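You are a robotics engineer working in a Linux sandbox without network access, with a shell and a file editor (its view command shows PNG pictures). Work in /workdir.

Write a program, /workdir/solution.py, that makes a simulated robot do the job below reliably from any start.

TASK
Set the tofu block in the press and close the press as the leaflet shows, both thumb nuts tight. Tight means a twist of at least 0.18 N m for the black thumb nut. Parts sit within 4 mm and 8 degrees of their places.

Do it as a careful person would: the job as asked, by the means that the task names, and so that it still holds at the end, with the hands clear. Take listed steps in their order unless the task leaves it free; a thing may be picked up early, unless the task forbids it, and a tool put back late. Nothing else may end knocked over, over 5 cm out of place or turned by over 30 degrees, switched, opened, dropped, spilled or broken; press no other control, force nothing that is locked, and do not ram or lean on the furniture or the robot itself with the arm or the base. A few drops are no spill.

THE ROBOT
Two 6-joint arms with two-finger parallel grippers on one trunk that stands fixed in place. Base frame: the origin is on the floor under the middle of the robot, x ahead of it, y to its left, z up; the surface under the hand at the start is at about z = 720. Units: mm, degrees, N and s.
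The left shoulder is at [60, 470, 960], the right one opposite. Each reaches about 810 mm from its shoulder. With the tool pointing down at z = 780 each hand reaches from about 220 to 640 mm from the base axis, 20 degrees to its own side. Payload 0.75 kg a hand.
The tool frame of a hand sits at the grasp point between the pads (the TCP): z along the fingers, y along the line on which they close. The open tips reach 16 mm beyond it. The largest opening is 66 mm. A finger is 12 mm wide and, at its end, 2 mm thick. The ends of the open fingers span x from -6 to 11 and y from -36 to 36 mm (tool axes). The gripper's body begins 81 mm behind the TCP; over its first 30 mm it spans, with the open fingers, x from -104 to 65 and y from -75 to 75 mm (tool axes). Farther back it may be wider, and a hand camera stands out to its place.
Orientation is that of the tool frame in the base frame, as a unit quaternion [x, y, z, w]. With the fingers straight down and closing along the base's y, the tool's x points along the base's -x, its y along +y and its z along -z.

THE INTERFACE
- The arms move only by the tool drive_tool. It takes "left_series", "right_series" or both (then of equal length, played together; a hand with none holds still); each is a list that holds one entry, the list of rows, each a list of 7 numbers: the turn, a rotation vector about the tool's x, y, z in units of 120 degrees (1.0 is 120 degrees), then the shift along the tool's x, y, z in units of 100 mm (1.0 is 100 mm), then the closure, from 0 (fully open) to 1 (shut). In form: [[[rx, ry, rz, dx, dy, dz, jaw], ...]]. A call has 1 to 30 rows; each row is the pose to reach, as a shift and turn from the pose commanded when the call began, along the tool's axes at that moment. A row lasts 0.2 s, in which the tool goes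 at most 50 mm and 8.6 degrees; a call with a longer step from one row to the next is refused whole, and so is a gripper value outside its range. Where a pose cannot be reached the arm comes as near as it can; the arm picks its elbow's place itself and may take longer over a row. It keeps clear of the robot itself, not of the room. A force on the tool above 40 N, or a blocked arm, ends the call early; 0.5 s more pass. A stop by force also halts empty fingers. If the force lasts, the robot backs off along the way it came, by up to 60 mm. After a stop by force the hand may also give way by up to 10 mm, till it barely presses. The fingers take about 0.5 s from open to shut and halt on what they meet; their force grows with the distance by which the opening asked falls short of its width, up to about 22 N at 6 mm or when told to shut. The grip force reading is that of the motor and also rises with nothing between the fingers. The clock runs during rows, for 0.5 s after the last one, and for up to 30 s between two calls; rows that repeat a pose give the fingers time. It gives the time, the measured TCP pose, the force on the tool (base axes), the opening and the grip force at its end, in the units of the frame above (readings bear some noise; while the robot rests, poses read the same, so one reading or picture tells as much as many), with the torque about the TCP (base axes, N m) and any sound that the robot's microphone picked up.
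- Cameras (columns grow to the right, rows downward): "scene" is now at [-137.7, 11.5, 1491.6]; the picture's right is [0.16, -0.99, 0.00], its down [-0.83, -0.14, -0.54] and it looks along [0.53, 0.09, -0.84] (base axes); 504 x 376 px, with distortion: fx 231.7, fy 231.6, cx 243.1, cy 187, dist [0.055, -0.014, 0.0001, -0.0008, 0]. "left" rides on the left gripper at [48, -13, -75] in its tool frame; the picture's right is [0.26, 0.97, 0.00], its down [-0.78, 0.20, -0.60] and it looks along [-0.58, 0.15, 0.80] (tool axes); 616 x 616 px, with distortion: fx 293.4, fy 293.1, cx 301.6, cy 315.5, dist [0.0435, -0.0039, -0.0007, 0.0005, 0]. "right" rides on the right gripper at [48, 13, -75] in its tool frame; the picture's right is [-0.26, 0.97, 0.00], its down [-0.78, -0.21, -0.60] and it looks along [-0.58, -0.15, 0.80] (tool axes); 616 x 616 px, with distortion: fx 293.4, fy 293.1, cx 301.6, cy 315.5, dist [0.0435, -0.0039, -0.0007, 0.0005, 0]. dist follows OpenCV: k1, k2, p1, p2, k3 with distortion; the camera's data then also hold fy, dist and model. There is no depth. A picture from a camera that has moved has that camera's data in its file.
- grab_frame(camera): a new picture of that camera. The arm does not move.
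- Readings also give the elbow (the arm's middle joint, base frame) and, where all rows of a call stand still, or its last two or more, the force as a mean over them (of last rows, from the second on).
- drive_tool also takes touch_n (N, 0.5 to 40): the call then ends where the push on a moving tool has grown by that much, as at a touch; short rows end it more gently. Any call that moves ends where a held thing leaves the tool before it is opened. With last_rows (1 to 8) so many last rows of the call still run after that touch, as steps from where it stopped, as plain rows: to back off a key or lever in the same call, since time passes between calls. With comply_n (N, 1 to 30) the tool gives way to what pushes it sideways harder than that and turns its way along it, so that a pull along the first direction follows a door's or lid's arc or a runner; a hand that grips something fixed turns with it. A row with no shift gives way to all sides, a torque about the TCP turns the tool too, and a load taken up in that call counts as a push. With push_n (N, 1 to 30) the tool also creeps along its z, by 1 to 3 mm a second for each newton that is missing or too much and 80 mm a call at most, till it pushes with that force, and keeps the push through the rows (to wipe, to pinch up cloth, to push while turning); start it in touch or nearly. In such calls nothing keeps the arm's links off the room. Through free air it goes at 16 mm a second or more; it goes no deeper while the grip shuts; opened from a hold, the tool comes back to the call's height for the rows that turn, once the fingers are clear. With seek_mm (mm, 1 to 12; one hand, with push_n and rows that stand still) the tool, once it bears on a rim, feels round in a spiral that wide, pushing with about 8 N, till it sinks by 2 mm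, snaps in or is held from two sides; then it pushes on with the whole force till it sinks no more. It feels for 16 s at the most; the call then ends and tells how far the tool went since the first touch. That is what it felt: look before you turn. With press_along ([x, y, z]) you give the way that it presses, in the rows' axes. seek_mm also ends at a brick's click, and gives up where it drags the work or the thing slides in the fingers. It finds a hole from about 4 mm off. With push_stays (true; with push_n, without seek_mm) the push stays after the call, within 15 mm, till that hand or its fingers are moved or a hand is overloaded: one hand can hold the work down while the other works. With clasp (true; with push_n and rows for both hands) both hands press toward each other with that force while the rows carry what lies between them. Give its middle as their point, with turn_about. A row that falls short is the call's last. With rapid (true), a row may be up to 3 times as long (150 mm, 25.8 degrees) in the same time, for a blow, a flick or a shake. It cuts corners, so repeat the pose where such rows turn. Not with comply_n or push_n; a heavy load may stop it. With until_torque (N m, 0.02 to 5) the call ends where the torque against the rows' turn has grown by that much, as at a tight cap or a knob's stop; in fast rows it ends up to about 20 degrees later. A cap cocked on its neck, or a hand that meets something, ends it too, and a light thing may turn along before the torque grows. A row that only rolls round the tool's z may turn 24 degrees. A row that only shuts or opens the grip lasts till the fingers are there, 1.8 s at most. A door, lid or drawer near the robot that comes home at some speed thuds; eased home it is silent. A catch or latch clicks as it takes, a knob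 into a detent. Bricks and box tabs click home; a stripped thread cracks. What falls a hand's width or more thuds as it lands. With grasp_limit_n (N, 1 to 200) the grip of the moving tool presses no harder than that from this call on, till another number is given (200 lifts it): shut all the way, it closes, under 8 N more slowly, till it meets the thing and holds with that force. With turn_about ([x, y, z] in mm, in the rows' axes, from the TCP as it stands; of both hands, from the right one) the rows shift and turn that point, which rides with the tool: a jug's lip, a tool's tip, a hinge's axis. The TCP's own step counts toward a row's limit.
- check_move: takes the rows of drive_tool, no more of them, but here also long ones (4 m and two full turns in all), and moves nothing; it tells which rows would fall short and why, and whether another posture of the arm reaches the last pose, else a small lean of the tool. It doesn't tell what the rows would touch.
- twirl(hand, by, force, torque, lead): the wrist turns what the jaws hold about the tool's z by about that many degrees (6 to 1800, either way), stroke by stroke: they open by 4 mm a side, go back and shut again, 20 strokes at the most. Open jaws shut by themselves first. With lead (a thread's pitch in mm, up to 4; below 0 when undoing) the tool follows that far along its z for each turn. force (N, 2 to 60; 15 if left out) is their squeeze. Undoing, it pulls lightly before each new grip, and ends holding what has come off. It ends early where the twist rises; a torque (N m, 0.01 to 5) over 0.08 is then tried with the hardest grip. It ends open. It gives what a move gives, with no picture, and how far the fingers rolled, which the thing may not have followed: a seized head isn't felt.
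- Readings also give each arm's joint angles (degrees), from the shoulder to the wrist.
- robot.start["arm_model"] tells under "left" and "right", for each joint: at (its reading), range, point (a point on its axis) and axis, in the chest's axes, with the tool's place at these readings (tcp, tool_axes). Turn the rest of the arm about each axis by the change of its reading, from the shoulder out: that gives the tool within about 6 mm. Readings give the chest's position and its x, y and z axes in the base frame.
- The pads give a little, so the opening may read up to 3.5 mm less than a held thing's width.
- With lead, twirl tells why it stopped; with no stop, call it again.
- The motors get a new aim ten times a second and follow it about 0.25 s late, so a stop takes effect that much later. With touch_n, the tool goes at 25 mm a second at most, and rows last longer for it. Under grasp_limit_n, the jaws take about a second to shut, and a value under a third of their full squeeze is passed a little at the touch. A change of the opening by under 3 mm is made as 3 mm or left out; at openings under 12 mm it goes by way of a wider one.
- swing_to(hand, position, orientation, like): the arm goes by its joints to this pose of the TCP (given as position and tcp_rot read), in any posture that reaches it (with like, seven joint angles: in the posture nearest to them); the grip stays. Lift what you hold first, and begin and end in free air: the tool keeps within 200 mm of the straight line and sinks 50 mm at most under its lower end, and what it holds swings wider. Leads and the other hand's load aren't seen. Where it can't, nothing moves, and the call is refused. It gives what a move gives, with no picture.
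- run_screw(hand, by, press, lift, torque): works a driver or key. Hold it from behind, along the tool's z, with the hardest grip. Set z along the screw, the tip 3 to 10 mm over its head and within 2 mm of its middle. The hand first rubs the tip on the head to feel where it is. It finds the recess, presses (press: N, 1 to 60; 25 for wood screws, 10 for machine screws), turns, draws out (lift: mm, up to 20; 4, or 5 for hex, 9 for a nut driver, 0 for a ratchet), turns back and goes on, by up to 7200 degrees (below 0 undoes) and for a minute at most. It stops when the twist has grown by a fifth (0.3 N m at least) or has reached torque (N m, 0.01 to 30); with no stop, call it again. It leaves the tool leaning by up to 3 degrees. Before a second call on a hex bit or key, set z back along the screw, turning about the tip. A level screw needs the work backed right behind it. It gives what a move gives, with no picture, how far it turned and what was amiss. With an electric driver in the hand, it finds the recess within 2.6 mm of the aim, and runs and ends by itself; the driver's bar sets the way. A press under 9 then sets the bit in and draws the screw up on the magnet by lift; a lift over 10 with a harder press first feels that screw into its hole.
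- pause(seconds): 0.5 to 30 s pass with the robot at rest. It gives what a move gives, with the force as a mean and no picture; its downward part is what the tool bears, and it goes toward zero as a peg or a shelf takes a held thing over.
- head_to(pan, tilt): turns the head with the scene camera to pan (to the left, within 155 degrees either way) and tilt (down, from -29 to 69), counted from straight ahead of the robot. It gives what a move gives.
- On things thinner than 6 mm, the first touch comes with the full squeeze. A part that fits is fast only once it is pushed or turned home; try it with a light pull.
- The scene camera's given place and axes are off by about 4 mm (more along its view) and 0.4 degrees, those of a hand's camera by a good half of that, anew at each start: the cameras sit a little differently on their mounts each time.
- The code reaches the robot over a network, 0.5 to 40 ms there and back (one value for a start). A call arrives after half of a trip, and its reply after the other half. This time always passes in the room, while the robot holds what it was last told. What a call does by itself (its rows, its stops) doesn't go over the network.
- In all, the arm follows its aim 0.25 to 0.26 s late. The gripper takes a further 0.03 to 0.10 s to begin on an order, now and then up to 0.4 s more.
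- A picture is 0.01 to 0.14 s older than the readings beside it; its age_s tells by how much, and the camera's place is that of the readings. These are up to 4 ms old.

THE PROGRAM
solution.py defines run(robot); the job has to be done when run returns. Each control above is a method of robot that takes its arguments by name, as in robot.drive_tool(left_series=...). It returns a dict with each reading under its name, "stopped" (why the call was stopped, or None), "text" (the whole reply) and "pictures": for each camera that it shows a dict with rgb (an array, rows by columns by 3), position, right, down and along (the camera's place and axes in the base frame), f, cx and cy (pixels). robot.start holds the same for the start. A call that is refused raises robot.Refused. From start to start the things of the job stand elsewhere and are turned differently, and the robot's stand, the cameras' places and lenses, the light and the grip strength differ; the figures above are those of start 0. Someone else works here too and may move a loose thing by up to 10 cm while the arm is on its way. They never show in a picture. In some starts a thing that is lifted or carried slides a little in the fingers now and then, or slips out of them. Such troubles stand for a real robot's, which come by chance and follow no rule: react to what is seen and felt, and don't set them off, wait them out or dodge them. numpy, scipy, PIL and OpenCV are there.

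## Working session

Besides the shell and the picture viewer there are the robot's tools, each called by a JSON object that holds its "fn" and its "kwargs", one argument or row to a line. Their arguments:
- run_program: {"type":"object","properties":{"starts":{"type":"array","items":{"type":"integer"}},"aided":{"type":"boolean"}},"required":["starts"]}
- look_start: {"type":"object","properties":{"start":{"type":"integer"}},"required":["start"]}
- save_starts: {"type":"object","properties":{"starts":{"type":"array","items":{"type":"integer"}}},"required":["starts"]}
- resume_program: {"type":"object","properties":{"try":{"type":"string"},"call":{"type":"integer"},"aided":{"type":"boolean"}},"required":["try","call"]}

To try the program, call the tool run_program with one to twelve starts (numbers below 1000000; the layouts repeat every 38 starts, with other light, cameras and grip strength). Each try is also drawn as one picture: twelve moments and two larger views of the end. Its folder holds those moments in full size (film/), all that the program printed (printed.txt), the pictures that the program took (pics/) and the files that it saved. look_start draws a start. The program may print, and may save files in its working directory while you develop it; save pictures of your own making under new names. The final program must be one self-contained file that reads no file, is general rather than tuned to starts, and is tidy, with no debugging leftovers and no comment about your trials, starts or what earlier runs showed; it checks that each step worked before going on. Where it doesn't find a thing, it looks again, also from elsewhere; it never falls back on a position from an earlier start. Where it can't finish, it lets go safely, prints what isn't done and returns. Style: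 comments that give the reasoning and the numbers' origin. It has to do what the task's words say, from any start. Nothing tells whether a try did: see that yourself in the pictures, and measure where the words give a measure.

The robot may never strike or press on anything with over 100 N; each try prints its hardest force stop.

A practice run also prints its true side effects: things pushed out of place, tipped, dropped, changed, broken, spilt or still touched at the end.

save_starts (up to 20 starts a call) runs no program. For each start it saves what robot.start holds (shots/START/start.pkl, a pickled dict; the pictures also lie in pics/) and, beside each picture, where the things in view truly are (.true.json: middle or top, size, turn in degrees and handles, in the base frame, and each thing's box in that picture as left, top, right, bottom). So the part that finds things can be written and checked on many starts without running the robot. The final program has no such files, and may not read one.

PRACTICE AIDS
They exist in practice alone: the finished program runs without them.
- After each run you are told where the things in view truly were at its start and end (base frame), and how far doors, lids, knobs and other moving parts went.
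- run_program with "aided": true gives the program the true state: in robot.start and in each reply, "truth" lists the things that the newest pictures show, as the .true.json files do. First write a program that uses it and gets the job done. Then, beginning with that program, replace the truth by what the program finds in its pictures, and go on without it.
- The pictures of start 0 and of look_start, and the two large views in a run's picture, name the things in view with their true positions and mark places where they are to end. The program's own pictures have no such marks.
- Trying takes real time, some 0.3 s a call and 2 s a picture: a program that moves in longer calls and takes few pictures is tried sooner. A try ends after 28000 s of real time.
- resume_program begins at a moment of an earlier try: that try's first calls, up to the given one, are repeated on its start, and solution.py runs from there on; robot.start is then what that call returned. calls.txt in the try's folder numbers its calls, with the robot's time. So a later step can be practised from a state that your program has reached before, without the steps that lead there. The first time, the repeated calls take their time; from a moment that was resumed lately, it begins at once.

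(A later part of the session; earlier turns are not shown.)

```bash
cd /workdir; cat src/f_plan.py src/g_move.py
```

```text
# ---------------------------------------------------------------- how to hold things, and where

REACH = 592                                                 # of the wrist; it leaves the elbow 25 degrees of bend

# Per kind: the least opening that shows it held, the opening before and after, and the grip.
# Tofu keeps a dent from 7 N on, so it is squeezed by some 10 mm only. The base is pinched
# aslant, so a hard grip would tip it.
HOLD = {'base': (2, 26, (0, 6)), 'basket': (1, 22, (0, 200)), 'tofu': (43, 66, (44, 8.5, True)), 'plate': (12, 36, (0, 200)),
        'bar': (26, 50, (0, 200)), 'collar': (21, 42, (0, 200)), 'nut': (27, 52, (0, 200))}

# Height of each part's underside in the closed press: floor 7, basket's bottom 4, tofu 36,
# plate with rib 28, bar 12, collar 10. Then the height at which it first meets what guides it.
SEATS = {'basket': (7, 15), 'tofu': (11, 53), 'plate': (47, 53), 'bar': (75, POST_TOP), 'collar': (87, POST_TOP), 'nut': (97, POST_TOP)}

RESTS = rests_shape()
Route = namedtuple('Route', 'cost arm grip end')


@cache
def grips(kind):
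    """Tool poses in a thing's frame, each with its cost, the cheapest first. The fingers may lean
    about the line on which they close, since the pads stay flat, best so that the camera comes to
    look from above. Leaning across that line is a last resort."""
    leans, slants = (0, 6, -6, 12, -12, 18, -18, 24, -24, 30, -30), (0, 6, -6)
    if kind == 'base':                                      # by the middle of a long rim, leaning clear of the posts
        spots = [((x, 56 * k, 9), a, k * (1 if a else -1) * slant, abs(x) / 3 + slant)
                 for x in (0, 12, -12) for k in (1, -1) for a in (0, 180) for slant in (12, 18, 24, 30)]
        leans, slants = (0, 6, -6), (0,)
    elif kind == 'basket':                                  # by a long wall, with most of it before the camera
        spots = [((32 * k, 31.5 * j, 27), 90 - 90 * k, 0, 0) for k in (1, -1) for j in (1, -1)]
    elif kind == 'bar':
        spots = [((x, 0, z), a, 0, abs(x) / 2.5 + 2 * z + 4) for x in (0, 12, -12, 24, -24) for z in (-2, 4) for a in (0, 180)]
    elif kind in ('tofu', 'plate'):                         # the tofu's fingers come to stand in the basket's slots
        spots = [((0, 0, 15 if kind == 'tofu' else 10), a, 0, 0) for a in (0, 180)]
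    else:                                                   # a nut where it is narrowest to the touch
        spots = [((0, 0, 6 if kind == 'nut' else 3.5), a, 0, 0) for a in range(0, 360, 60 if kind == 'nut' else 15)]
        slants = (0,)
    tip = TIP * [0, 1, 1] if kind == 'nut' else TIP         # a nut has to lie on the wrist's axis
    found = [(cost + abs(lean) + 0.35 * lean + 5 * abs(more),
              pose(point, turn('z', azimuth) @ turn('x', slant + more) @ turn('y', -lean) @ DOWN) @ pose(-tip))
             for point, azimuth, slant, cost in spots for lean in leans for more in slants]
    return sorted(found, key=lambda pair: pair[0])


def alike(thing, T):
    """The poses in which a thing looks as it does at T."""
    return [T @ flat(0, 0, 0, yaw) for yaw in range(0, 360, 15 if thing.period < 180 else 180)]


class Planner(World):
    """Chooses the arm, the grip and the places for each move."""

    def seat(self, thing, post=0):
        """Where a part belongs, with the base where it is now."""
        return self.where(self.base) @ pose((post * POST_X, 0, SEATS[thing.kind][0]))

    def loose(self):
        return [thing for thing in self.known() if thing.parent is None and thing not in (self.base, self.board)]

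    def obstacles(self, but):
        return [(thing.shape, self.where(thing) if thing.post is None else self.seat(thing, thing.post))
                for thing in self.known() if thing is not but and thing is not self.board]

    def strain(self, arm, T, thing, obstacles):
        """Cost of having the open hand at T: for a stretched arm, a wrist near its stops, little room."""
        long, q = stretch(arm.side, T), backward(arm.side, T)
        if not 230 < long < REACH or abs(q[5]) > 158 or not 18 < q[4] < 120 or abs(q[3]) > 75:
            return np.inf
        hand = hand_shape(HOLD[thing.kind][1])
        board = self.where(self.board)
        room = min(gap(hand, T, *other) for other in obstacles + [(RESTS, board)])
        points = apply(inv(board) @ T, hand.cloud)
        room = min(room, np.min(205 + 0.25 * points[:, 2] - points[:, 1]))      # the leaflet leans back behind the board
        under = np.where(np.all(np.abs(points[:, :2]) < [342, 167], axis=1), BOARD_TOP - TABLE, 0)
        if room < 1 or np.any(points[:, 2] < under + 0.4):
            return np.inf
        return 3 * max(0, 10 - room) + 15 * max(0, 2.5 - room) + max(0, long - 575) / 3 + max(0, abs(q[5]) - 100) / 10

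    def route(self, thing, start, goal, upright=False, obstacles=None):
        """The best arm, grip and goal pose to take a thing from start to goal, with the cost; or None."""
        obstacles, best = self.obstacles(thing) if obstacles is None else obstacles, None
        goals = [goal] if thing is self.base else alike(thing, goal)

        def strain(arm, T, G):                              # a hand that holds the base must clear what stands on it
            riding = [(part.shape, T @ part.T) for part in self.known() if part.parent is thing]
            return self.strain(arm, T @ G, thing, obstacles + riding + [(thing.shape, T)] * (thing is self.base))

        for arm in self.arms:
            if max(np.linalg.norm(T[:2, 3] - SHOULDER[arm.side][:2]) for T in (start, goal)) > 780:
                continue
            for cost, G in grips(thing.kind):
                if best and cost >= best.cost or upright and cost > 0:
                    break
                ends = sorted((end for end in goals if stretch(arm.side, end @ G) < REACH),
                              key=lambda end: abs(backward(arm.side, end @ G)[5]))
                cost += strain(arm, start, G) if ends else np.inf
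                for end in ends[:12:1 + len(ends) // 8]:
                    if cost >= (best.cost if best else np.inf):
                        break
                    total = cost + strain(arm, end, G)
                    if total < (best.cost if best else np.inf):
                        best = Route(total, arm, G, end)
        return best

    def stopover(self, thing, goal, reserved=()):
        """A route to another, free place from which the goal (if any) can be reached in one go.
        The reserved shapes are kept clear, too."""
        board, start = self.where(self.board), self.where(thing)
        if not self.route(thing, start, start):
            return None
        narrow = thing.shape.high[1]
        radius = np.linalg.norm(thing.shape.high[:2]) if thing.period > 60 else narrow
        margin = min(radius, narrow + 20) + 6
        places = apply(board, level(grid(span(340 - margin, 12), span(165 - margin, 12)), 9))
        taken = self.obstacles(thing) + list(reserved) + [(RESTS, board)]
        room = np.min([np.linalg.norm(np.maximum(np.abs(apply(inv(T), places) - (s.low + s.high) / 2) - (s.high - s.low) / 2, 0)[:, :2], axis=1)
                       for s, T in taken], axis=0)

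        def beyond(points, arm):
            return np.maximum(np.linalg.norm(points[..., :2] - SHOULDER[arm.side][:2], axis=-1) - 565, 0)

        far = np.linalg.norm(places - start[:3, 3], axis=1)
        cost = np.min([beyond(places, arm) + beyond(start[:3, 3], arm) for arm in self.arms], axis=0)
        if goal is not None:
            cost += 2 * np.min([beyond(places, arm) + beyond(goal[:3, 3], arm) for arm in self.arms], axis=0)
        cost += 2 * np.maximum(radius + 35 - room, 0) + 0.03 * far + np.where((room > narrow + 8) & (far > 30), 0, np.inf)
        if goal is not None and thing.period < 180 and self.bar.post is not None and thing.parent is None:
            places = np.r_[places, apply(self.seat(self.bar), [(x, 0, 12) for x in (0, 22, -22)])]
            cost = np.r_[cost, [30, 31, 31]]                # both arms reach the middle of the fitted bar
        best = None
        for tried in range(30):
            k = cost.argmin()
            if cost[k] == np.inf or best and tried > 4:
                break
            cost[np.linalg.norm(places - places[k], axis=1) < 20] = np.inf
            for yaw in (0,) if thing.period < 180 else range(0, 180, 30):
                T = flat(*places[k], yaw_of(start) + yaw)
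                if thing.period > 60 and min(gap(thing.shape, T, *other) for other in taken) < 10:
                    continue
                there = self.route(thing, start, T)
                onward = there and (goal is None or self.route(thing, there.end, goal, thing.kind == 'nut', taken[:-1]))
                if onward:
                    there = there._replace(cost=there.cost + (0 if goal is None else onward.cost))
                    best = there if not best or there.cost < best.cost else best
        return best

    def workable(self, T, reach):
        """With the base at T, can upright hands set the tofu and turn both nuts, and can the bar get there?"""
        def within(arm, point):
            return stretch(arm.side, downward(apply(T, point), 0)) < reach

        def far(arm, U):
            return np.linalg.norm(U[:2, 3] - SHOULDER[arm.side][:2])

        return (all(any(within(arm, (x, 0, POST_TOP + 25)) for arm in self.arms) for x in (POST_X, -POST_X))
                and (self.tofu.post is not None or any(within(arm, (0, 0, 45)) and far(arm, self.where(self.tofu)) < 690 for arm in self.arms))
                and (self.bar.post is not None or any(max(far(arm, T), far(arm, self.where(self.bar))) < reach + 90 for arm in self.arms)))

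    def work_place(self):
        """The nearest workable place for the base, as a route, with the loose things that are in the way of it
        and the shapes that the base and the hand take on that way."""
        board, start = self.where(self.board), self.where(self.base)
        fixed = [(RESTS, board)] + [(self.bar.shape, self.where(self.bar))] * (self.bar.parent is None)
        loose = [thing for thing in self.loose() if thing is not self.bar]
        yaw = yaw_of(start) + wrap(yaw_of(board) - yaw_of(start), 180)
        goals = [flat(*place, yaw) for place in apply(board, level(grid(span(235, 8), span(104, 8)), 9))]
        goals = sorted((T for T in goals if self.workable(T, REACH - 9)), key=lambda T: np.linalg.norm(T[:3, 3] - start[:3, 3]))
        best = None
        for goal in goals[:60]:
            way = [flat(*(start[:3, 3] + f * (goal[:3, 3] - start[:3, 3])), yaw_of(start) + f * (yaw - yaw_of(start))) for f in (0.33, 0.67, 1)]
            if min(gap(self.base.shape, T, *other) for T in way for other in fixed) < 10:
                continue
            route = self.route(self.base, start, goal, obstacles=fixed[1:])
            if route:
                swept = [(self.base.shape, T) for T in way] + [(hand_shape(26), T @ route.grip) for T in [start] + way]
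                blocking = [thing for thing in loose if min(gap(thing.shape, self.where(thing), *s) for s in swept) < 9]
                cost = route.cost / 2 + np.linalg.norm(goal[:3, 3] - start[:3, 3]) + 60 * (len(blocking) + (self.tofu in blocking))
                if not best or cost < best[0]:
                    best = (cost, route, blocking, swept)
        return best and best[1:]


# ---------------------------------------------------------------- moving hands and things

SAFE = 900.0                                                # height of the TCP at which a load clears the posts


def raised(T, height):
    return pose((0, 0, height)) @ T


def parked(side):
    """Beside the board, out of the head camera's and the other hand's way."""
    return downward((300, 430 if side == 'left' else -430, 1000), 0)


class Hands(Planner):
    """Moves that go by what the cameras have shown."""

    def load(self, arm):
        return next((thing for thing in self.known() if thing.parent is arm), None)

    def jostle(self):
        """A touch may have shifted the press, and its parts within their play."""
        self.loosen(self.base, [0.5, 0.5, 0, 0, 0, 0.2])
        for thing in self.known():
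            if thing.parent is self.base:
                self.loosen(thing, [0.4, 0.4, 0.3, 0.3, 0.3, 0.3])

    def look(self, arm):
        data = self.robot.grab_frame(camera=arm.side)['pictures'][arm.side]
        self.tofu.shape = tofu_shape(min(56, arm.opening + 1) if self.tofu.parent is arm else 56)       # it squashes
        self.review(self.observe(arm, data), arm)

    def joints(self, arm, T, roll=0.0):
        """The readings at which the tool truly is at T."""
        true = backward(arm.side, within_reach(arm.side, T, 599), roll)
        return true - self.joint_error(arm, true - self.joint_error(arm, true))

    def go(self, arm, *poses, step=35.0):
        """Straight from pose to pose."""
        path = [arm.q]
        for T in poses:
            path += arm.line(path[-1], self.joints(arm, T), step)
        arm.follow(path[1:])

    def clear(self, arm, start, goal):
        """Does a hand with its load pass all things on the way between two poses? It strays by up to 7 mm."""
        load = self.load(arm)
        path = arm.line(self.joints(arm, start), self.joints(arm, goal), 15)
        return all(gap(shape, forward(arm.side, q + self.joint_error(arm, q)) @ T, *other) > 14 for q in path
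                   for shape, T in ((load.shape, load.T), (hand_shape(round(arm.opening)), np.eye(4)))
                   for other in self.obstacles(load) + [(RESTS, self.where(self.board))])

    def travel(self, arm, T):
        """Up, over all things and down to T; the other hand makes way first. A load is carried
        no higher than it must be, so that it would not fall far."""
        other = self.arms[arm is self.left]
        if np.linalg.norm(self.tool(other)[:3, 3] - parked(other.side)[:3, 3]) > 60:
            self.park(other)
        now = self.tool(arm)
        if np.linalg.norm(now[:2, 3] - T[:2, 3]) < 15 and np.linalg.norm(rotvec(inv(now) @ T)) < 12:
            return self.go(arm, T)
        for height in [*np.arange(min(now[2, 3], T[2, 3]), SAFE, 20)] * bool(self.load(arm)) + [SAFE]:
            over = [raised(U, max(0, height - U[2, 3])) for U in (now, T)]
            if height == SAFE or self.clear(arm, *over):
                return self.go(arm, *over, T, step=25 if self.load(arm) else 40)

    def park(self, arm):
        now = self.tool(arm)
        self.go(arm, raised(now, max(0, SAFE + 30 - now[2, 3])), parked(arm.side), step=42)

    def sink(self, arm, goal, way=(0, 0, -1), step=3.5):
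        """Come in slowly along a line through the goal: such a move ends within about 0.5 mm of the
        line, which no small correction would. Returns the fingertips' miss: beside the line, and short."""
        def miss():
            off = apply(goal, TIP) - apply(self.tool(arm), TIP)
            return np.linalg.norm(np.cross(off, way)), off @ way

        self.go(arm, pose(-np.array(way) * max(miss()[1] - 2, 7)) @ goal, goal, step=step)
        if miss()[1] > 2 and arm.push < 3.5:                # short, though nothing holds it up
            self.go(arm, pose(np.array(way) * miss()[1] / 2) @ goal, step=step)
        print('   sink', np.round(miss(), 2), arm.push)
        return miss()

    def pick(self, arm, thing, G):
        """Take a thing with the grip G."""
        least, opening, grip = HOLD[thing.kind]
        planned = self.where(thing) @ G
        depth = min(thing.shape.high[2], 19 if thing is self.base else 99) - apply(G, TIP)[2]
        for move, height in ((self.travel, depth + 70), (partial(self.go, step=12), depth + 10)):
            move(arm, self.where(thing) @ G @ pose((0, 0, -height)))
            self.look(arm)
            change = to_six(inv(planned) @ self.where(thing) @ G) if thing.seen else None
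            if change is None or np.linalg.norm(change[:3]) > 12 or np.linalg.norm(change[3:]) > 8:
                raise Setback('the %s is not as it was' % thing.kind)
            if abs(arm.opening - opening) > 3:
                arm.grip(opening)
        goal = self.where(thing) @ G
        for _ in range(2):
            beside, short = self.sink(arm, goal, goal[:3, 2], 5)
            if beside < 2 and short < 3.5:
                break
        if short > 4.5:
            raise Setback('the fingers do not get round the %s' % thing.kind)
        thing.came_from = thing.bound_for = self.where(thing)
        arm.lost = False
        self.put(thing, thing.came_from, [0.1] * 6, arm)
        self.slide(thing, SEIZED)
        arm.grip(*grip)
        print('   gripped', arm.opening, arm.squeeze)
        if not least < arm.opening < least + 10 or arm.squeeze < 3:
            raise Setback('the fingers have missed the %s' % thing.kind)

    def above(self, thing, goal):
        """How far the highest corner of a thing's underside is over its goal."""
        corners = level(rectangle(*thing.shape.high[:2] * (1 if thing.period > 60 else 0.5)), 0)
        return apply(inv(goal) @ self.where(thing), corners)[:, 2].max()

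    def watch(self, arm, thing, support):
        """Look at the load and at what it is to be set on."""
        for _ in range(2):
            self.look(arm)
            if thing.seen and (support is self.board or support.seen):
                return
        missed = support if thing.seen else thing
        missed.sure = False
        raise Setback('the %s is not where it was' % missed.kind)

    def hover(self, arm, thing, support, spot, height):
        """Bring the load to a height plumb over a spot, which is a pose in the support's frame."""
        for _ in range(2):
            self.go(arm, raised(self.where(support) @ spot, height) @ inv(thing.T), step=8)
            self.watch(arm, thing, support)
            if np.linalg.norm(self.offset(thing, support, spot)[:2]) < 3:
                break

    def offset(self, thing, support, spot):
        return (inv(self.where(support) @ spot) @ self.where(thing))[:3, 3]

    def lower(self, arm, thing, support, spot, height):
        self.sink(arm, raised(self.where(support) @ spot, height) @ inv(thing.T))
        self.jostle()
        self.watch(arm, thing, support)
        return self.above(thing, self.where(support) @ spot)

    def bring(self, arm, thing, support, spot, height):
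        """Lift the load and carry it to a height over a spot."""
        thing.bound_for = self.where(support) @ spot
        self.go(arm, raised(self.tool(arm), 30), step=8)
        self.look(arm)
        self.travel(arm, raised(self.where(support) @ spot, height) @ inv(thing.T))
        self.watch(arm, thing, support)

    def place(self, arm, thing, support, spot, entry=0):
        """Set the load on a spot; entry is the height over it at which it has to find its way in.
        The arm is soft, so it presses with a few newtons only where the load catches on an edge."""
        self.bring(arm, thing, support, spot, entry + 30)
        for _ in range(5):
            self.hover(arm, thing, support, spot, entry + 9)
            if entry > 10 and self.lower(arm, thing, support, spot, entry - 9) > entry - 2.5:
                continue
            if self.lower(arm, thing, support, spot, -1.5) < (3.5 if 0 < entry < 10 else 5):
                return self.release(arm, thing, thing.bound_for[2, 3])
        raise Setback('the %s does not go home' % thing.kind)

    def over_base(self, thing):
        return thing is not self.base and np.all(np.abs(self.offset(thing, self.base, np.eye(4))[:2]) < self.base.shape.high[:2])

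    def release(self, arm, thing, height):
        """Let go of the load, which comes to lie about that high, then back off and look at it."""
        T = self.where(thing)
        if not self.over_base(thing):
            self.put(thing, *min(self.resting(thing, T[:3, 3], yaw_of(T)), key=lambda rest: abs(rest[0][2, 3] - height)))
        else:
            self.put(thing, flat(*T[:2, 3], height, yaw_of(T)), [1.2, 1.2, 0.6, 0.5, 0.5, 1.2], self.base)
        thing.sure = False
        arm.grip(max(HOLD[thing.kind][1], min(arm.opening + 10, 66)))
        self.go(arm, self.tool(arm) @ pose((0, 0, -60)), step=15)
        arm.grip(66)
        self.look(arm)

    def put_back(self, arm, thing):
        """Get rid of a load after a setback: where it came from, unless it is no longer held."""
        if arm.lost or arm.opening < HOLD[thing.kind][0] or arm.squeeze < 2:
            below = [T[2, 3] for T in (thing.came_from, thing.bound_for) if np.linalg.norm((T - self.where(thing))[:2, 3]) < 8]
            return self.release(arm, thing, min(below, default=BOARD_TOP + FLOOR * self.over_base(thing)))
        if thing is not self.base and np.linalg.norm(self.where(thing)[:3, 3] - thing.came_from[:3, 3]) > 3:
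            self.travel(arm, raised(thing.came_from, 40) @ inv(thing.T))
            self.sink(arm, thing.came_from @ inv(thing.T), step=5)
        self.release(arm, thing, thing.came_from[2, 3])

    def peer(self, point, yaw=0):
        """Look at a point on the board from near by, with the nearer hand turned that far from its arm."""
        arm = min(self.arms, key=lambda arm: np.linalg.norm(point[:2] - SHOULDER[arm.side][:2]))
        outward = unit(point[:2] - SHOULDER[arm.side][:2])
        yaw += np.degrees(np.arctan2(outward[1], outward[0]))
        for lean in range(0, 46, 5):
            T = downward((*point[:2], BOARD_TOP), yaw, lean * outward) @ pose((0, 0, -185))
            T = raised(T, max(0, SAFE - T[2, 3]))
            if stretch(arm.side, T) < REACH:
                break
        self.travel(arm, T)
        self.look(arm)
```

```bash
cd /workdir; cat src/h_job.py; cat devlog.py; cat sm.sh; cat ed.py
```

```text
# ---------------------------------------------------------------- the job

# Places (x, y, z) and headings from which the left hand surveys its half; the right one mirrors them.
SURVEY = ((400, 330, 1000, -90), (400, 130, 1000, -90), (380, 80, 960, -20), (470, 230, 970, 0), (330, 300, 980, 0))

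PITCH = 1.25                                                # of the posts' thread (M8)
SNUG, TIGHT = 0.13, 0.3                                     # N m as read; tight is 0.18, the wrist's friction (0.04) and a margin
STIFFNESS = 0.01                                            # N m by which the twist grows at most with each degree
ROLL = 158                                                  # how far the wrist is rolled either way; its stop is at 174
STEPS, REPEATS = 90, 5                                      # the job takes about 25 steps; how often one setback may recur


class Job(Hands):
    """Does what is due, one step at a time. Each step starts from what the cameras last showed,
    so after a setback the same loop finds the way on."""

    surveyed = False

    def survey(self):
        for arm in self.arms:
            arm.swing(backward(arm.side, parked(arm.side)))
        self.robot.head_to(pan=0, tilt=55)
        self.overview(self.robot.grab_frame(camera='scene')['pictures']['scene'])
        for arm, side in zip(self.arms, (1, -1)):
            calibrated = False
            for x, y, z, yaw in SURVEY:
                self.travel(arm, downward((x, side * y, z), side * yaw))
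                calibrated = calibrated or self.calibrate(arm, self.robot.grab_frame(camera=arm.side)['pictures'][arm.side])
                if calibrated:
                    self.look(arm)
            if not calibrated:
                raise Setback('the %s camera does not show its fingers' % arm.side)
        self.surveyed = True

    def search(self, thing):
        """Look where it was, then with the head, then all over the table, till a hand camera has it."""
        def places():
            for yaw in (0, 70, -70):
                if thing.T is None:
                    for arm in self.arms:
                        self.park(arm)
                    self.overview(self.robot.grab_frame(camera='scene')['pictures']['scene'])
                if thing.T is not None:
                    yield self.where(thing)[:3, 3], yaw
            middle = 450 if self.board.T is None else self.where(self.board)[0, 3]
            for n, y in enumerate((-390, -240, -80, 80, 240, 390)):
                for x in (-90, 90)[::(-1) ** n]:
                    yield np.array([middle + x, y]), 0

        for place, yaw in places():
            self.peer(place, yaw)
            if thing.sure:
                return
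        raise Setback('the %s is nowhere to be seen' % thing.kind)

    def set_aside(self, things, goal=None, reserved=()):
        """Take one of some things to a free place. If they are hemmed in, a neighbour goes first."""
        def room(thing):
            return gap(thing.shape, self.where(thing), things[0].shape, self.where(things[0]))

        others = [thing for thing in self.loose() if thing not in things and thing is not self.bar and room(thing) < 30]
        for thing in things + sorted(others, key=room):
            route = self.stopover(thing, goal if thing in things else None, reserved)
            if route:
                print('== aside', thing.kind, route.arm.side, round(route.cost), route.end[:3, 3].round())
                support = self.base if route.end[2, 3] > BOARD_TOP + 50 else self.board
                spot = inv(self.where(support)) @ route.end
                self.pick(route.arm, thing, route.grip)
                return self.place(route.arm, thing, support, spot)
        raise Setback('no hand gets at the %s' % things[0].kind)

    def pull_up_base(self):
        """Slide the base to where both arms can work on it, once that way is clear."""
        plan = self.work_place()
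        if not plan:
            raise Setback('the base cannot be brought within reach')
        route, blocking, swept = plan
        if blocking:
            return self.set_aside(blocking, reserved=swept)
        print('== base', route.arm.side, round(route.cost), route.end[:3, 3].round())
        self.pick(route.arm, self.base, route.grip)
        self.go(route.arm, raised(route.end, -1.5) @ inv(self.base.T), step=6)
        self.release(route.arm, self.base, BOARD_TOP)

    def seated(self, thing, post):
        """Is a part in its place? A nut is as soon as it is on the tip of its post."""
        off = inv(self.seat(thing, post)) @ self.where(thing)
        return (np.linalg.norm(off[:2, 3]) < 3.3 and abs(off[2, 3]) < (9.5 if thing.kind == 'nut' else 3) and tilt_of(off) < 6
                and (thing.period < 180 or abs(wrap(yaw_of(off), 180)) < 6))

    def install(self, parts):
        """Put the next of some like parts into the press, or find that it is there."""
        posts = [0] if len(parts) == 1 else [k for k in (1, -1) if all(part.post != k for part in parts)]
        parts = [part for part in parts if part.post is None]
        for part in parts:
            for post in posts:
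                if self.seated(part, post):
                    print('== seated', part.kind, to_six(inv(self.seat(part, post)) @ self.where(part)).round(1))
                    part.post = post
                    return self.put(part, self.where(part), [0.3] * 6, self.base)
        pairs = list(zip(sorted(parts, key=lambda part: self.where(part)[1, 3]),
                         sorted(posts, key=lambda post: self.seat(parts[0], post)[1, 3])))
        for part, post in pairs:
            route = self.route(part, self.where(part), self.seat(part, post), part.kind == 'nut')
            if route:
                print('== install', part.kind, route.arm.side, round(route.cost), to_six(route.grip).round())
                spot = inv(self.where(self.base)) @ route.end
                self.pick(route.arm, part, route.grip)
                if part.kind == 'nut':
                    return self.start_nut(route.arm, part, spot, post)
                return self.place(route.arm, part, self.base, spot, SEATS[part.kind][1] - SEATS[part.kind][0])
        self.set_aside([part], self.seat(part, post))

    # -- the nuts

    def start_nut(self, arm, nut, spot, post):
        """The tip of the post goes 2.5 mm into a nut before the thread begins; half a turn then holds it.
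        A nut that rests on the tip's edge is hardly higher, but lies beside the axis."""
        self.bring(arm, nut, self.base, spot, 40)
        for _ in range(7):
            self.hover(arm, nut, self.base, spot, 18)
            if self.lower(arm, nut, self.base, spot, 5) < 8.6 and np.linalg.norm(self.offset(nut, self.base, spot)[:2]) < 1:
                on_axis = flat(*spot[:2, 3], 104.5, yaw_of(inv(self.where(self.base)) @ self.where(nut)))
                self.put(nut, self.where(self.base) @ on_axis, [0.15, 0.15, 0.5, 0.3, 0.3, 2], self.base)
                nut.post = post
                self.turn_nut(arm, nut, ROLL - arm.q[5])
                self.let_go(arm, nut)
                return self.go(arm, raised(self.tool(arm), 60), step=15)
        raise Setback('the nut does not go on its post')

    def turn_nut(self, arm, nut, degrees, **options):
        """Roll the wrist clockwise. That drags the base a little."""
        nut.T = nut.T @ flat(0, 0, -PITCH * degrees / 360, -degrees)
        self.loosen(nut, np.array([0, 0, 0.8, 0.2, 0.2, 15]) * np.sqrt(degrees / 300))
        self.loosen(self.base, np.array([3.5, 3.5, 0, 0, 0, 3]) * np.sqrt(degrees / 300))
        arm.roll(degrees, **options)

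    def tighten(self, arm, nut, wanted):
        """A stroke in steps that shrink as the twist grows. The twist counts as it is after a rest,
        since it fades while the nut creeps on. The stroke ends early where the pads begin to ride
        over the lobes, and after 60 degrees under load, since the base might be turning along."""
        degrees, loaded, opening = 4, 0, arm.opening
        while arm.q[5] + degrees < ROLL and loaded < 60:
            slowly = degrees < 24
            self.turn_nut(arm, nut, degrees, **({'step': 6, 'rest': 4} if slowly else {}))
            print('   twist', round(degrees), round(arm.twist, 2), round(arm.aim[5] - arm.q[5], 2), arm.push, arm.opening)
            nut.twist, riding = arm.twist * slowly, arm.opening > opening + 0.9
            if riding and nut.twist > 0.8 * TIGHT:          # a weak grip can give no more, and that is enough
                nut.twist = max(nut.twist, TIGHT)
            if nut.twist >= wanted or (riding and slowly):
                break
            loaded += degrees * (arm.twist > 0.17)
            degrees = 24 if arm.twist < 0.08 else np.clip((wanted + 0.04 - arm.twist) / STIFFNESS, 4, 20)

    def let_go(self, arm, nut):
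        """Stop pressing, open, and roll back till the camera faces the press."""
        arm.follow([arm.q])
        arm.grip(HOLD['nut'][1])
        arm.roll(-arm.q[5])
        self.check_nut(arm, nut)

    def check_nut(self, arm, nut):
        self.jostle()
        for _ in range(2):
            self.look(arm)
            if nut.seen:
                print('   nut', to_six(nut.T).round(1), to_six(self.where(self.base))[[0, 1, 5]].round(1))
                return
        nut.sure = self.base.sure = False
        raise Setback('the nut is not where it was')

    def screw(self, nut, height=0, twist=np.inf):
        """Run a nut down to a height, or else till it holds a twist, in strokes of the wrist."""
        def over(roll):
            T = downward(apply(self.where(nut), (0, 0, 6 + TIP[2])), 0)
            return T @ flat(0, 0, 0, roll - self.joints(arm, T)[5])

        arm = min(self.arms, key=lambda arm: np.linalg.norm(self.where(nut)[:2, 3] - SHOULDER[arm.side][:2]))
        print('== screw', nut.post, height, twist, arm.side)
        self.travel(arm, raised(over(0), 45))
        arm.grip(HOLD['nut'][1])
        self.check_nut(arm, nut)
        for _ in range(12):
            if nut.T[2, 3] < height + 0.3 or nut.twist >= twist:
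                return self.go(arm, raised(self.tool(arm), 60), step=15)
            # Roll back to where the pads meet two dales, and get onto the nut's axis.
            first = 30 - ROLL if nut.twist < 0.1 else -30
            first += wrap(yaw_of(inv(self.tool(arm)) @ self.where(nut)) + arm.q[5] - first, 60)
            arm.roll(first - arm.q[5])
            for _ in range(3):
                off = apply(inv(self.tool(arm)) @ self.where(nut), (0, 0, 6)) - TIP * [0, 0, 1]
                if np.linalg.norm(off[:2]) < 1.1 and abs(off[2]) < 3:
                    break
                self.sink(arm, over(first))
            arm.grip(0)
            print('   off', off.round(1), arm.opening)
            if abs(arm.opening - 30.5) > 2.2:
                raise Setback('the fingers have missed the nut')
            self.go(arm, raised(self.tool(arm), -4), step=4)        # pressing keeps the base from turning along
            if height:
                self.turn_nut(arm, nut, min(ROLL - arm.q[5], (nut.T[2, 3] - height) / PITCH * 360), until_torque=0.25)
            else:
                self.tighten(arm, nut, twist)
            self.let_go(arm, nut)
        raise Setback('a nut does not get tight')

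    # -- the order of things

    def undone(self):
        parts = [self.basket, self.tofu, self.plate, self.bar, *self.collars, *self.nuts]
        return ['the %s is not in its place' % part.kind for part in parts if part.post is None or not part.sure] \
            + ['a nut is not tight' for nut in self.nuts if nut.twist < TIGHT]

    def step(self):
        """Do the next thing. Returns False when none is left."""
        if not self.surveyed:
            return self.survey()
        for thing in self.things:
            if not thing.sure:
                print('== search', thing.kind)
                return self.search(thing)
        groups = [group for group in ([self.basket], [self.tofu], [self.plate], [self.bar], self.collars, self.nuts)
                  if any(part.post is None for part in group)]
        if not self.workable(self.where(self.base), REACH - 2 if groups else REACH + 20):
            return self.pull_up_base()
        if groups:
            return self.install(groups[0])
        # One nut alone only tips the bar, and each loads the other. So both are run down to
        # a millimetre or so over their seats, one is made snug, then both are tightened in turn.
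        low, high = sorted(self.nuts, key=lambda nut: nut.T[2, 3])
        loose, snug = sorted((high, low), key=lambda nut: nut.twist)
        if snug.twist < SNUG:
            for nut in (low, high):
                if nut.T[2, 3] > 99.2 and not snug.twist:
                    return self.screw(nut, height=98.5)
            return self.screw(min(self.nuts, key=self.handy), twist=SNUG)
        return loose.twist < TIGHT and self.screw(loose, twist=TIGHT)

    def handy(self, nut):
        return min(np.linalg.norm(self.tool(arm)[:3, 3] - self.where(nut)[:3, 3]) for arm in self.arms)

    def free_hands(self):
        for arm in self.arms:
            if self.load(arm):
                self.put_back(arm, self.load(arm))
            if arm.opening < 62:
                arm.grip(min(arm.opening + 22, 66))
            if self.tool(arm)[2, 3] < SAFE:
                self.go(arm, self.tool(arm) @ pose((0, 0, -60)), step=15)
            arm.grip(66)
        self.jostle()


def run(robot):
    job, setbacks, troubled = Job(robot), Counter(), False
    for _ in range(STEPS):
        try:
            if troubled:
                job.free_hands()
            troubled = False
            if max(setbacks.values(), default=0) >= REPEATS or job.step() is False:
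                break
        except (Setback, robot.Refused) as setback:
            print('== SETBACK', setback)
            setbacks[str(setback)] += 1
            troubled = True
    for arm in job.arms:
        with suppress(Setback, robot.Refused):
            job.park(arm)
    print('; '.join(job.undone()) or 'The press is closed and both nuts are tight.')

# ---- dev logging
import pickle, time, os
np.set_printoptions(precision=2, suppress=True, linewidth=200)
NAMES = {'tofu press base': 'base', 'press basket': 'basket', 'tofu block': 'tofu', 'pressing plate': 'plate', 'cross bar': 'bar', 'white collar': 'collar', 'black thumb nut': 'nut','grey prep board':'board'}
class Spy:
    def __init__(s, robot):
        s.r=robot; s.start=robot.start; s.Refused=robot.Refused; s.n=0; s.last=None; s.t=0; s.real={}; s.trace=open('trace.txt','w')
    def __getattr__(s,name):
        f=getattr(s.r,name)
        def call(**kw):
            s.n+=1; t0=time.time(); rep=f(**kw); s.last=rep; s.t=rep.get('time_s',s.t); s.real[name]=s.real.get(name,0)+time.time()-t0
            side='left' if 'left_series' in kw or kw.get('hand')=='left' else 'right'
            if name=='drive_tool': s.trace.write('%d %.1f real %.1f %s rows %d %s F %s M %s open %s grip %s pics %d\n'%(s.n,s.t,time.time()-t0,side,len(kw[side+'_series'][0]),rep[side+'_position'],rep[side+'_force'],rep[side+'_moment'],rep[side+'_opening'],rep[side+'_grip_force'],len(rep.get('pictures') or {}))); s.trace.flush()
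            if 'measured one' in rep['text'] and not rep.get('stopped'): print('   [%d] RESET'%s.n,rep['text'][:300])
            if rep.get('stopped'): print('   [%d] %s STOPPED: %s'%(s.n,name,rep['stopped']))
            if 'sound' in rep['text'].lower() or 'hear' in rep['text'].lower(): print('   [%d] sound'%s.n,[l for l in rep['text'].split('\n') if 'sound' in l.lower() or 'hear' in l.lower()])
            return rep
        return call
LOG=[]; CK={}
_observe=World.observe
def observe(self,arm,data):
    state=dict(x=self.x.copy(),P=self.P.copy(),looked=[a.looked_from for a in self.arms],things=[(t.T,None if t.parent is None else t.parent.side if isinstance(t.parent,Arm) else self.things.index(t.parent),t.sure) for t in self.things],q=[a.q for a in self.arms],seat=[a.seat for a in self.arms])
    pic=_observe(self,arm,data)
    truth=self.robot.matched.get('truth')
    C=inv(self.camera(arm))
    LOG.append(dict(side=arm.side,pic=data,truth=truth,q=arm.q.copy(),opening=arm.opening,state=state,call=self.robot.n,
        poses=[(t.kind,C@self.where(t)) for t in self.known()],tool=C@self.tool(arm)))
    s='  pic%d [%d] %s z%.0f '%(len(LOG)-1,self.robot.n,arm.side[0],self.tool(arm)[2,3])+' '.join('%s%.2f%s'%(t.kind[:4],t.matched,'' if t.seen else '!') for t in self.known() if t.matched)
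    held=[t for t in self.known() if t.parent is arm]
    if held:
        t=held[0]; E=inv(self.where(self.base))@self.where(t); s+=' | held %s rel %s'%(to_six(inv(getattr(self,'G',np.eye(4))@np.eye(4))@inv(t.T)).round(1),np.r_[E[:3,3],wrap(yaw_of(E),180),tilt_of(E)].round(1))
        if truth:
            tp=[(NAMES[u['name']],flat(*u['centre'][:2],u['foot_top_z'][0],u['yaw'])) for u in truth if u['name'] in NAMES]
            B=[P for k,P in tp if k=='base']; H=[P for k,P in tp if k==t.kind]
            if B: self.trueB=B[0]
            if H and hasattr(self,'trueB'):
                B=self.trueB
                if abs(wrap(yaw_of(B)-yaw_of(self.where(self.base))))>90: B=B@flat(0,0,0,180)
                F=min((inv(B)@P for P in H),key=lambda F:np.linalg.norm(F[:3,3]-E[:3,3])); s+=' true %s'%np.r_[F[:3,3],wrap(yaw_of(F),180)].round(1)
    print(s)
    return pic
World.observe=observe
TR=[]
_follow=Arm.follow
def follow(self,path):
    q0=self.q.copy(); _follow(self,path)
    TR.append(dict(n=self.robot.n,side=self.side,q0=q0,path=np.array(path),q=self.q.copy(),aim=self.aim.copy(),F=self.robot.matched[self.side+'_force'],opening=self.opening,grip=self.squeeze))
Arm.follow=follow
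import builtins
OUT=open('out.txt','w')
def print(*a): builtins.print(*a,file=OUT,flush=True)
_run=run
def run(robot):
    t0=time.time(); spy=Spy(robot)
    try: _run(spy)
    finally:
        for l in LOG: l['pic']=dict(l['pic'],rgb=cv2.imencode('.png',l['pic']['rgb'])[1])
        pickle.dump(LOG,open('log.pkl','wb')); pickle.dump(TR,open('tr.pkl','wb')); builtins.print('calls',spy.n,'pics',len(LOG),'sim %.0f real %.0f cpu %.0f'%(spy.t,time.time()-t0,time.process_time()),{k:round(v) for k,v in spy.real.items()})

def checkpoint(w,name,quiet=False):
    st=dict(x=w.x,P=w.P,n=w.robot.n,arms=[{k:v for k,v in a.__dict__.items() if k not in('robot','reply')} for a in w.arms],
        things=[({k:v for k,v in t.__dict__.items() if k not in('shape','parent')},None if t.parent is None else (w.arms+w.things).index(t.parent)) for t in w.things],
        extra={k:v for k,v in w.__dict__.items() if k not in('x','P','robot','arms','things','left','right','base','board','bar','plate','tofu','basket','nuts','collars') and isinstance(v,(int,float,np.ndarray,str,tuple))})
    CK[w.robot.n]=pickle.dumps(st); pickle.dump(CK,open('ck.pkl','wb')); print('-- call',w.robot.n,'t',w.robot.t)
def restore(cls,robot,path,n=None):
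    class F: start=pickle.load(open('/workdir/shots/0/start.pkl','rb'))
    w=cls(F); st=pickle.load(open(path,'rb')); st=pickle.loads(st[n]) if n is not None else st; w.robot=robot; robot.n=st['n']; w.x,w.P=st['x'],st['P']; w.__dict__.update(st['extra'])
    for a,d in zip(w.arms,st['arms']): a.__dict__.update(d); a.robot=robot
    for t,(d,p) in zip(w.things,st['things']): t.__dict__.update(d); t.parent=None if p is None else (w.arms+w.things)[p]
    return w

_step=Job.step
def step(self):
    checkpoint(self,str(self.robot.n),quiet=True); return _step(self)
Job.step=step
#!/bin/bash
# sm.sh RUN : step summary
for f in runs/$1*/out.txt; do echo "#### $f"; awk '/^-- call/{c=$3;t=$5;next} /^==|STOPPED|sound/{printf "%s@%s ",c,t; print} !/^ |^==|^--/{print}' $f | sed 's/  */ /g; s/the commanded pose is now the measured one//' | cut -c1-150 | awk '{k=$0; sub(/^[0-9]*@[0-9.]* /,"",k); if(k==p){n++}else{if(n)print "   (x" n " more)"; n=0; print}; p=k}' ; done
def sub(f,*pairs):
    f='src/'+f if not f.endswith('devlog.py') else f
    s=open(f).read()
    for a,b in zip(pairs[::2],pairs[1::2]):
        assert s.count(a)==1,(f,a,s.count(a)); s=s.replace(a,b)
    open(f,'w').write(s)
def between(f,a,b,new):
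    f='src/'+f
    s=open(f).read(); assert s.count(a)==1,(a,s.count(a)); i=s.index(a); j=s.index(b,i) if b else len(s); open(f,'w').write(s[:i]+new+s[j:])
```

```bash
cd /workdir; sed -i 's/self.robot.matched/self.robot.last/g' devlog.py; grep -n "robot.last" devlog.py | cut -c1-120; ls runs | tail -12; grep -h "RESET" -A3 runs/028*11*/out.txt | head -20; cat runs/029*/printed.txt | head -30; cat exp12.py | head -40
```

```text
25:    truth=self.robot.last.get('truth')
48:    TR.append(dict(n=self.robot.n,side=self.side,q0=q0,path=np.array(path),q=self.q.copy(),aim=self.aim.copy(),F=self
026_start3
027_start0
028_start0
028_start11
028_start13
028_start15
028_start26
028_start3
028_start5
028_start7
029_start11
030_start11
-150 (0, 0) 750 left hand would fall short: row 19, 20, 21 (row 19: the arm would meet the robot's body; short by 11.0 mm and 0.0 degrees; no clear posture reaches the last pose from here) {'stopped': None, 'left hand would fall short': "row 19, 20, 21 (row 19: the arm would meet the robot's body; short by 11.0 mm and 0.0 degrees; no clear posture reaches the last pose from here)", 'truth': [{'name': 'press basket', 'centre': [487.0, 230.0, 752.0], 'size': [106.0, 66.0, 46.0], 'yaw': -90.0, 'tilt': 0, 'foot_top_z': [729.0, 775.0]}, {'name': 'tofu block', 'centre': [576.0, 238.0, 747.0], 'size': [96.0, 56.0, 36.0], 'yaw': -101.0, 'tilt': 0, 'foot_top_z': [729.0, 765.0]}, {'name': 'pressing plate', 'centre': [364.0, 194.0, 743.0], 'size': [98.0, 58.0, 28.0], 'yaw': 108.0, 'tilt': 0, 'foot_top_z': [729.0, 757.0]}, {'name': 'cross bar', 'centre': [487.0, -205.0, 745.0], 'size': [188.0, 30.0, 12.0], 'yaw': -90.0, 'tilt': 0, 'foot_top_z': [739.0, 751.0]}, {'name': 'white collar', 'centre': [287.0, -105.0, 731.0], 'size': [24.0, 24.0, 10.0], 'yaw': -74.0,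 'tilt': 42, 'foot_top_z': [717.0, 745.0]}, {'name': 'white collar', 'centre': [406.0, -195.0, 734.0], 'size': [24.0, 24.0, 10.0], 'yaw': 57.0, 'tilt': 0, 'foot_top_z': [729.0, 739.0]}, {'name': 'black thumb nut', 'centre': [437.0, -27.0, 740.0], 'size': [36.0, 31.0, 23.0], 'yaw': 71.0, 'tilt': 0, 'foot_top_z': [729.0, 752.0]}, {'name': 'black thumb nut', 'centre': [390.0, 43.0, 740.0], 'size': [36.0, 31.0, 23.0], 'yaw': 103.0, 'tilt': 0, 'foot_top_z': [729.0, 752.0]}, {'name': 'grey prep board', 'centre': [457.0, 20.0, 729.0], 'size': [680.0, 330.0, 19.0], 'yaw': -90.0, 'tilt': 0, 'foot_top_z': [720.0, 739.0]}, {'name': 'black sign', 'centre': [318.0, -565.0, 762.0], 'size': [90.0, 3.0, 75.0], 'yaw': -90.0, 'tilt': 1, 'foot_top_z': [725.0, 800.0]}, {'name': 'tofu press base', 'centre': [537.0, 20.0, 782.0], 'size': [200.0, 116.0, 107.0], 'yaw': -90.0, 'tilt': 0, 'foot_top_z': [729.0, 836.0]}, {'name': 'sign foot', 'centre': [317.0, -565.0, 731.0], 'size': [110.0, 50.0, 22.0], 'yaw': -90.0, 'tilt': 0, 'foot_top_z': [720.0, 742.0]}, {'name': 'toothpick cup', 'centre': [317.0, -670.0, 755.0], 'size': [36.0, 36.0, 70.0], 'yaw': 90.0, 'tilt': 0, 'foot_top_z': [720.0, 790.0]}, {'name': 'green napkin', 'centre': [521.0, -605.0, 738.0], 'corners': [[437.0, -497.0, 724.0], [526.0, -729.0, 723.0], [593.0, -727.0, 721.0], [533.0, -490.0, 750.0]], 'top_z': 781.0, 'own_corners': [[593.0, -727.0, 721.0], [566.0, -637.0, 721.0], [460.0, -557.0, 722.0], [591.0, -621.0, 721.0]], 'lies_open': 0.21}]}
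-150 (0, 0) 790 left hand would fall short: row 19, 20, 21 (row 19: the arm would meet the robot's body; short by 7.0 mm and 0.0 degrees; no clear posture reaches the last pose from here) {'stopped': None, 'left hand would fall short': "row 19, 20, 21 (row 19: the arm would meet the robot's body; short by 7.0 mm and 0.0 degrees; no clear posture reaches the last pose from here)", 'truth': [{'name': 'press basket', 'centre': [487.0, 230.0, 752.0], 'size': [106.0, 66.0, 46.0], 'yaw': -90.0, 'tilt': 0, 'foot_top_z': [729.0, 775.0]}, {'name': 'tofu block', 'centre': [576.0, 238.0, 747.0], 'size': [96.0, 56.0, 36.0], 'yaw': -101.0, 'tilt': 0, 'foot_top_z': [729.0, 765.0]}, {'name': 'pressing plate', 'centre': [364.0, 194.0, 743.0], 'size': [98.0, 58.0, 28.0], 'yaw': 108.0, 'tilt': 0, 'foot_top_z': [729.0, 757.0]}, {'name': 'cross bar', 'centre': [487.0, -205.0, 745.0], 'size': [188.0, 30.0, 12.0], 'yaw': -90.0, 'tilt': 0, 'foot_top_z': [739.0, 751.0]}, {'name': 'white collar', 'centre': [287.0, -105.0, 731.0], 'size': [24.0, 24.0, 10.0], 'yaw': -74.0, 'tilt': 42, 'foot_top_z': [717.0, 745.0]}, {'name': 'white collar', 'centre': [406.0, -195.0, 734.0], 'size': [24.0, 24.0, 10.0], 'yaw': 57.0, 'tilt': 0, 'foot_top_z': [729.0, 739.0]}, {'name': 'black thumb nut', 'centre': [437.0, -27.0, 740.0], 'size': [36.0, 31.0, 23.0], 'yaw': 71.0, 'tilt': 0, 'foot_top_z': [729.0, 752.0]}, {'name': 'black thumb nut', 'centre': [390.0, 43.0, 740.0], 'size': [36.0, 31.0, 23.0], 'yaw': 103.0, 'tilt': 0, 'foot_top_z': [729.0, 752.0]}, {'name': 'grey prep board', 'centre': [457.0, 20.0, 729.0], 'size': [680.0, 330.0, 19.0], 'yaw': -90.0, 'tilt': 0, 'foot_top_z': [720.0, 739.0]}, {'name': 'black sign', 'centre': [318.0, -565.0, 762.0], 'size': [90.0, 3.0, 75.0], 'yaw': -90.0, 'tilt': 1, 'foot_top_z':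 [725.0, 800.0]}, {'name': 'tofu press base', 'centre': [537.0, 20.0, 782.0], 'size': [200.0, 116.0, 107.0], 'yaw': -90.0, 'tilt': 0, 'foot_top_z': [729.0, 836.0]}, {'name': 'sign foot', 'centre': [317.0, -565.0, 731.0], 'size': [110.0, 50.0, 22.0], 'yaw': -90.0, 'tilt': 0, 'foot_top_z': [720.0, 742.0]}, {'name': 'toothpick cup', 'centre': [317.0, -670.0, 755.0], 'size': [36.0, 36.0, 70.0], 'yaw': 90.0, 'tilt': 0, 'foot_top_z': [720.0, 790.0]}, {'name': 'green napkin', 'centre': [521.0, -605.0, 738.0], 'corners': [[437.0, -497.0, 724.0], [526.0, -729.0, 723.0], [593.0, -727.0, 721.0], [533.0, -490.0, 750.0]], 'top_z': 781.0, 'own_corners': [[593.0, -727.0, 721.0], [566.0, -637.0, 721.0], [460.0, -557.0, 722.0], [591.0, -621.0, 721.0]], 'lies_open': 0.21}]}
-150 (15, 0) 750 left hand would fall short: row 11, 12, 13, 14, 15, 16, 17, 18, 19, 20, 21 (row 11: the arm would meet the robot's body; short by 11.0 mm and 0.0 degrees; no clear posture reaches the last pose from here) {'stopped': None, 'left hand would fall short': "row 11, 12, 13, 14, 15, 16, 17, 18, 19, 20, 21 (row 11: the arm would meet the robot's body; short by 11.0 mm and 0.0 degrees; no clear posture reaches the last pose from here)", 'truth': [{'name': 'press basket', 'centre': [487.0, 230.0, 752.0], 'size': [106.0, 66.0, 46.0], 'yaw': -90.0, 'tilt': 0, 'foot_top_z': [729.0, 775.0]}, {'name': 'tofu block', 'centre': [576.0, 238.0, 747.0], 'size': [96.0, 56.0, 36.0], 'yaw': -101.0, 'tilt': 0, 'foot_top_z': [729.0, 765.0]}, {'name': 'pressing plate', 'centre': [364.0, 194.0, 743.0], 'size': [98.0, 58.0, 28.0], 'yaw': 108.0, 'tilt': 0, 'foot_top_z': [729.0, 757.0]}, {'name': 'cross bar', 'centre': [487.0, -205.0, 745.0], 'size': [188.0, 30.0, 12.0], 'yaw': -90.0, 'tilt': 0, 'foot_top_z': [739.0, 751.0]}, {'name':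 'white collar', 'centre': [287.0, -105.0, 731.0], 'size': [24.0, 24.0, 10.0], 'yaw': -74.0, 'tilt': 42, 'foot_top_z': [717.0, 745.0]}, {'name': 'white collar', 'centre': [406.0, -195.0, 734.0], 'size': [24.0, 24.0, 10.0], 'yaw': 57.0, 'tilt': 0, 'foot_top_z': [729.0, 739.0]}, {'name': 'black thumb nut', 'centre': [437.0, -27.0, 740.0], 'size': [36.0, 31.0, 23.0], 'yaw': 71.0, 'tilt': 0, 'foot_top_z': [729.0, 752.0]}, {'name': 'black thumb nut', 'centre': [390.0, 43.0, 740.0], 'size': [36.0, 31.0, 23.0], 'yaw': 103.0, 'tilt': 0, 'foot_top_z': [729.0, 752.0]}, {'name': 'grey prep board', 'centre': [457.0, 20.0, 729.0], 'size': [680.0, 330.0, 19.0], 'yaw': -90.0, 'tilt': 0, 'foot_top_z': [720.0, 739.0]}, {'name': 'black sign', 'centre': [318.0, -565.0, 762.0], 'size': [90.0, 3.0, 75.0], 'yaw': -90.0, 'tilt': 1, 'foot_top_z': [725.0, 800.0]}, {'name': 'tofu press base', 'centre': [537.0, 20.0, 782.0], 'size': [200.0, 116.0, 107.0], 'yaw': -90.0, 'tilt': 0, 'foot_top_z': [729.0, 836.0]}, {'name': 'sign foot', 'centre': [317.0, -565.0, 731.0], 'size': [110.0, 50.0, 22.0], 'yaw': -90.0, 'tilt': 0, 'foot_top_z': [720.0, 742.0]}, {'name': 'toothpick cup', 'centre': [317.0, -670.0, 755.0], 'size': [36.0, 36.0, 70.0], 'yaw': 90.0, 'tilt': 0, 'foot_top_z': [720.0, 790.0]}, {'name': 'green napkin', 'centre': [521.0, -605.0, 738.0], 'corners': [[437.0, -497.0, 724.0], [526.0, -729.0, 723.0], [593.0, -727.0, 721.0], [533.0, -490.0, 750.0]], 'top_z': 781.0, 'own_corners': [[593.0, -727.0, 721.0], [566.0, -637.0, 721.0], [460.0, -557.0, 722.0], [591.0, -621.0, 721.0]], 'lies_open': 0.21}]}

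import pickle
def run(robot):
    arms=[Arm(robot,'left'),Arm(robot,'right')]
    for a in arms: a.swing(backward(a.side,parked(a.side)))
    arm=arms[0]; res=[]
    arm.swing(backward('left',downward((380,100,950),0)))
    o=inv(forward('left',arm.aim)); n=0
    for yaw in (-150,-120,-90,-60,-30,0,30,60,90):
        for lean in ((0,0),(15,0),(30,0),(-15,0)):
            for z in (750,790):
                Ts=[downward((x,100,z),yaw,lean) for x in range(400,190,-10)]
                rows=[[*(s[3:]/120).tolist(),*(s[:3]/100).tolist(),0] for s in [to_six(o@T) for T in Ts]]
                try: rep=robot.check_move(left_series=[rows])
                except robot.Refused as e: print('refused',e); continue
                res.append((yaw,lean,z,rep['text']))
                if n<3: print(yaw,lean,z,rep['text'],{k:v for k,v in rep.items() if k not in('text','pictures')})
                n+=1
    pickle.dump(res,open('res.pkl','wb'))
```

```bash
cd /workdir; for f in runs/028*/out.txt; do echo $f; awk '/^== screw/{s=1} s&&/^  pic/{n++; if($0 !~ /base[0-9.]+( |$)/) {m++; print "   " $0}} END{print n,m}' $f | cut -c1-150; done; ls *.py | tr '\n' ' '
```

```text
runs/028_start0/out.txt
26 
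runs/028_start11/out.txt
 
runs/028_start13/out.txt
19 
runs/028_start15/out.txt
22 
runs/028_start26/out.txt
20 
runs/028_start3/out.txt
     pic109 [445] l z844 base0.13! boar0.64 bar0.89! plat0.05! nut0.90 coll1.00
     pic110 [450] r z891 base0.12! boar0.80 bar0.12! nut0.07!
     pic111 [451] r z891 base0.11! boar0.82 bar0.12! nut0.09!
     pic112 [459] l z913 base0.15! boar0.71 bar0.12! plat0.16! nut0.73 nut0.13! coll0.18!
25 4
runs/028_start5/out.txt
 
runs/028_start7/out.txt
19 
ba.py ck.py dev.py devlog.py ed.py exp1.py exp10.py exp11.py exp12.py exp13.py exp2.py exp3.py exp4.py exp5.py exp6.py exp7.py exp8.py exp9.py fcal.py ftri.py fz.py geo.py lay.py lib0.py ml.py mont.py plot.py replay.py sc.py show.py solution.py t1.py t10.py t11.py t12.py t13.py t14.py t15.py t16.py t17.py t18.py t19.py t2.py t20.py t21.py t22.py t23.py t24.py t25.py t26.py t27.py t28.py t29.py t3.py t4.py t5.py t6.py t7.py t8.py t9.py vis0.py zoom.py 
```

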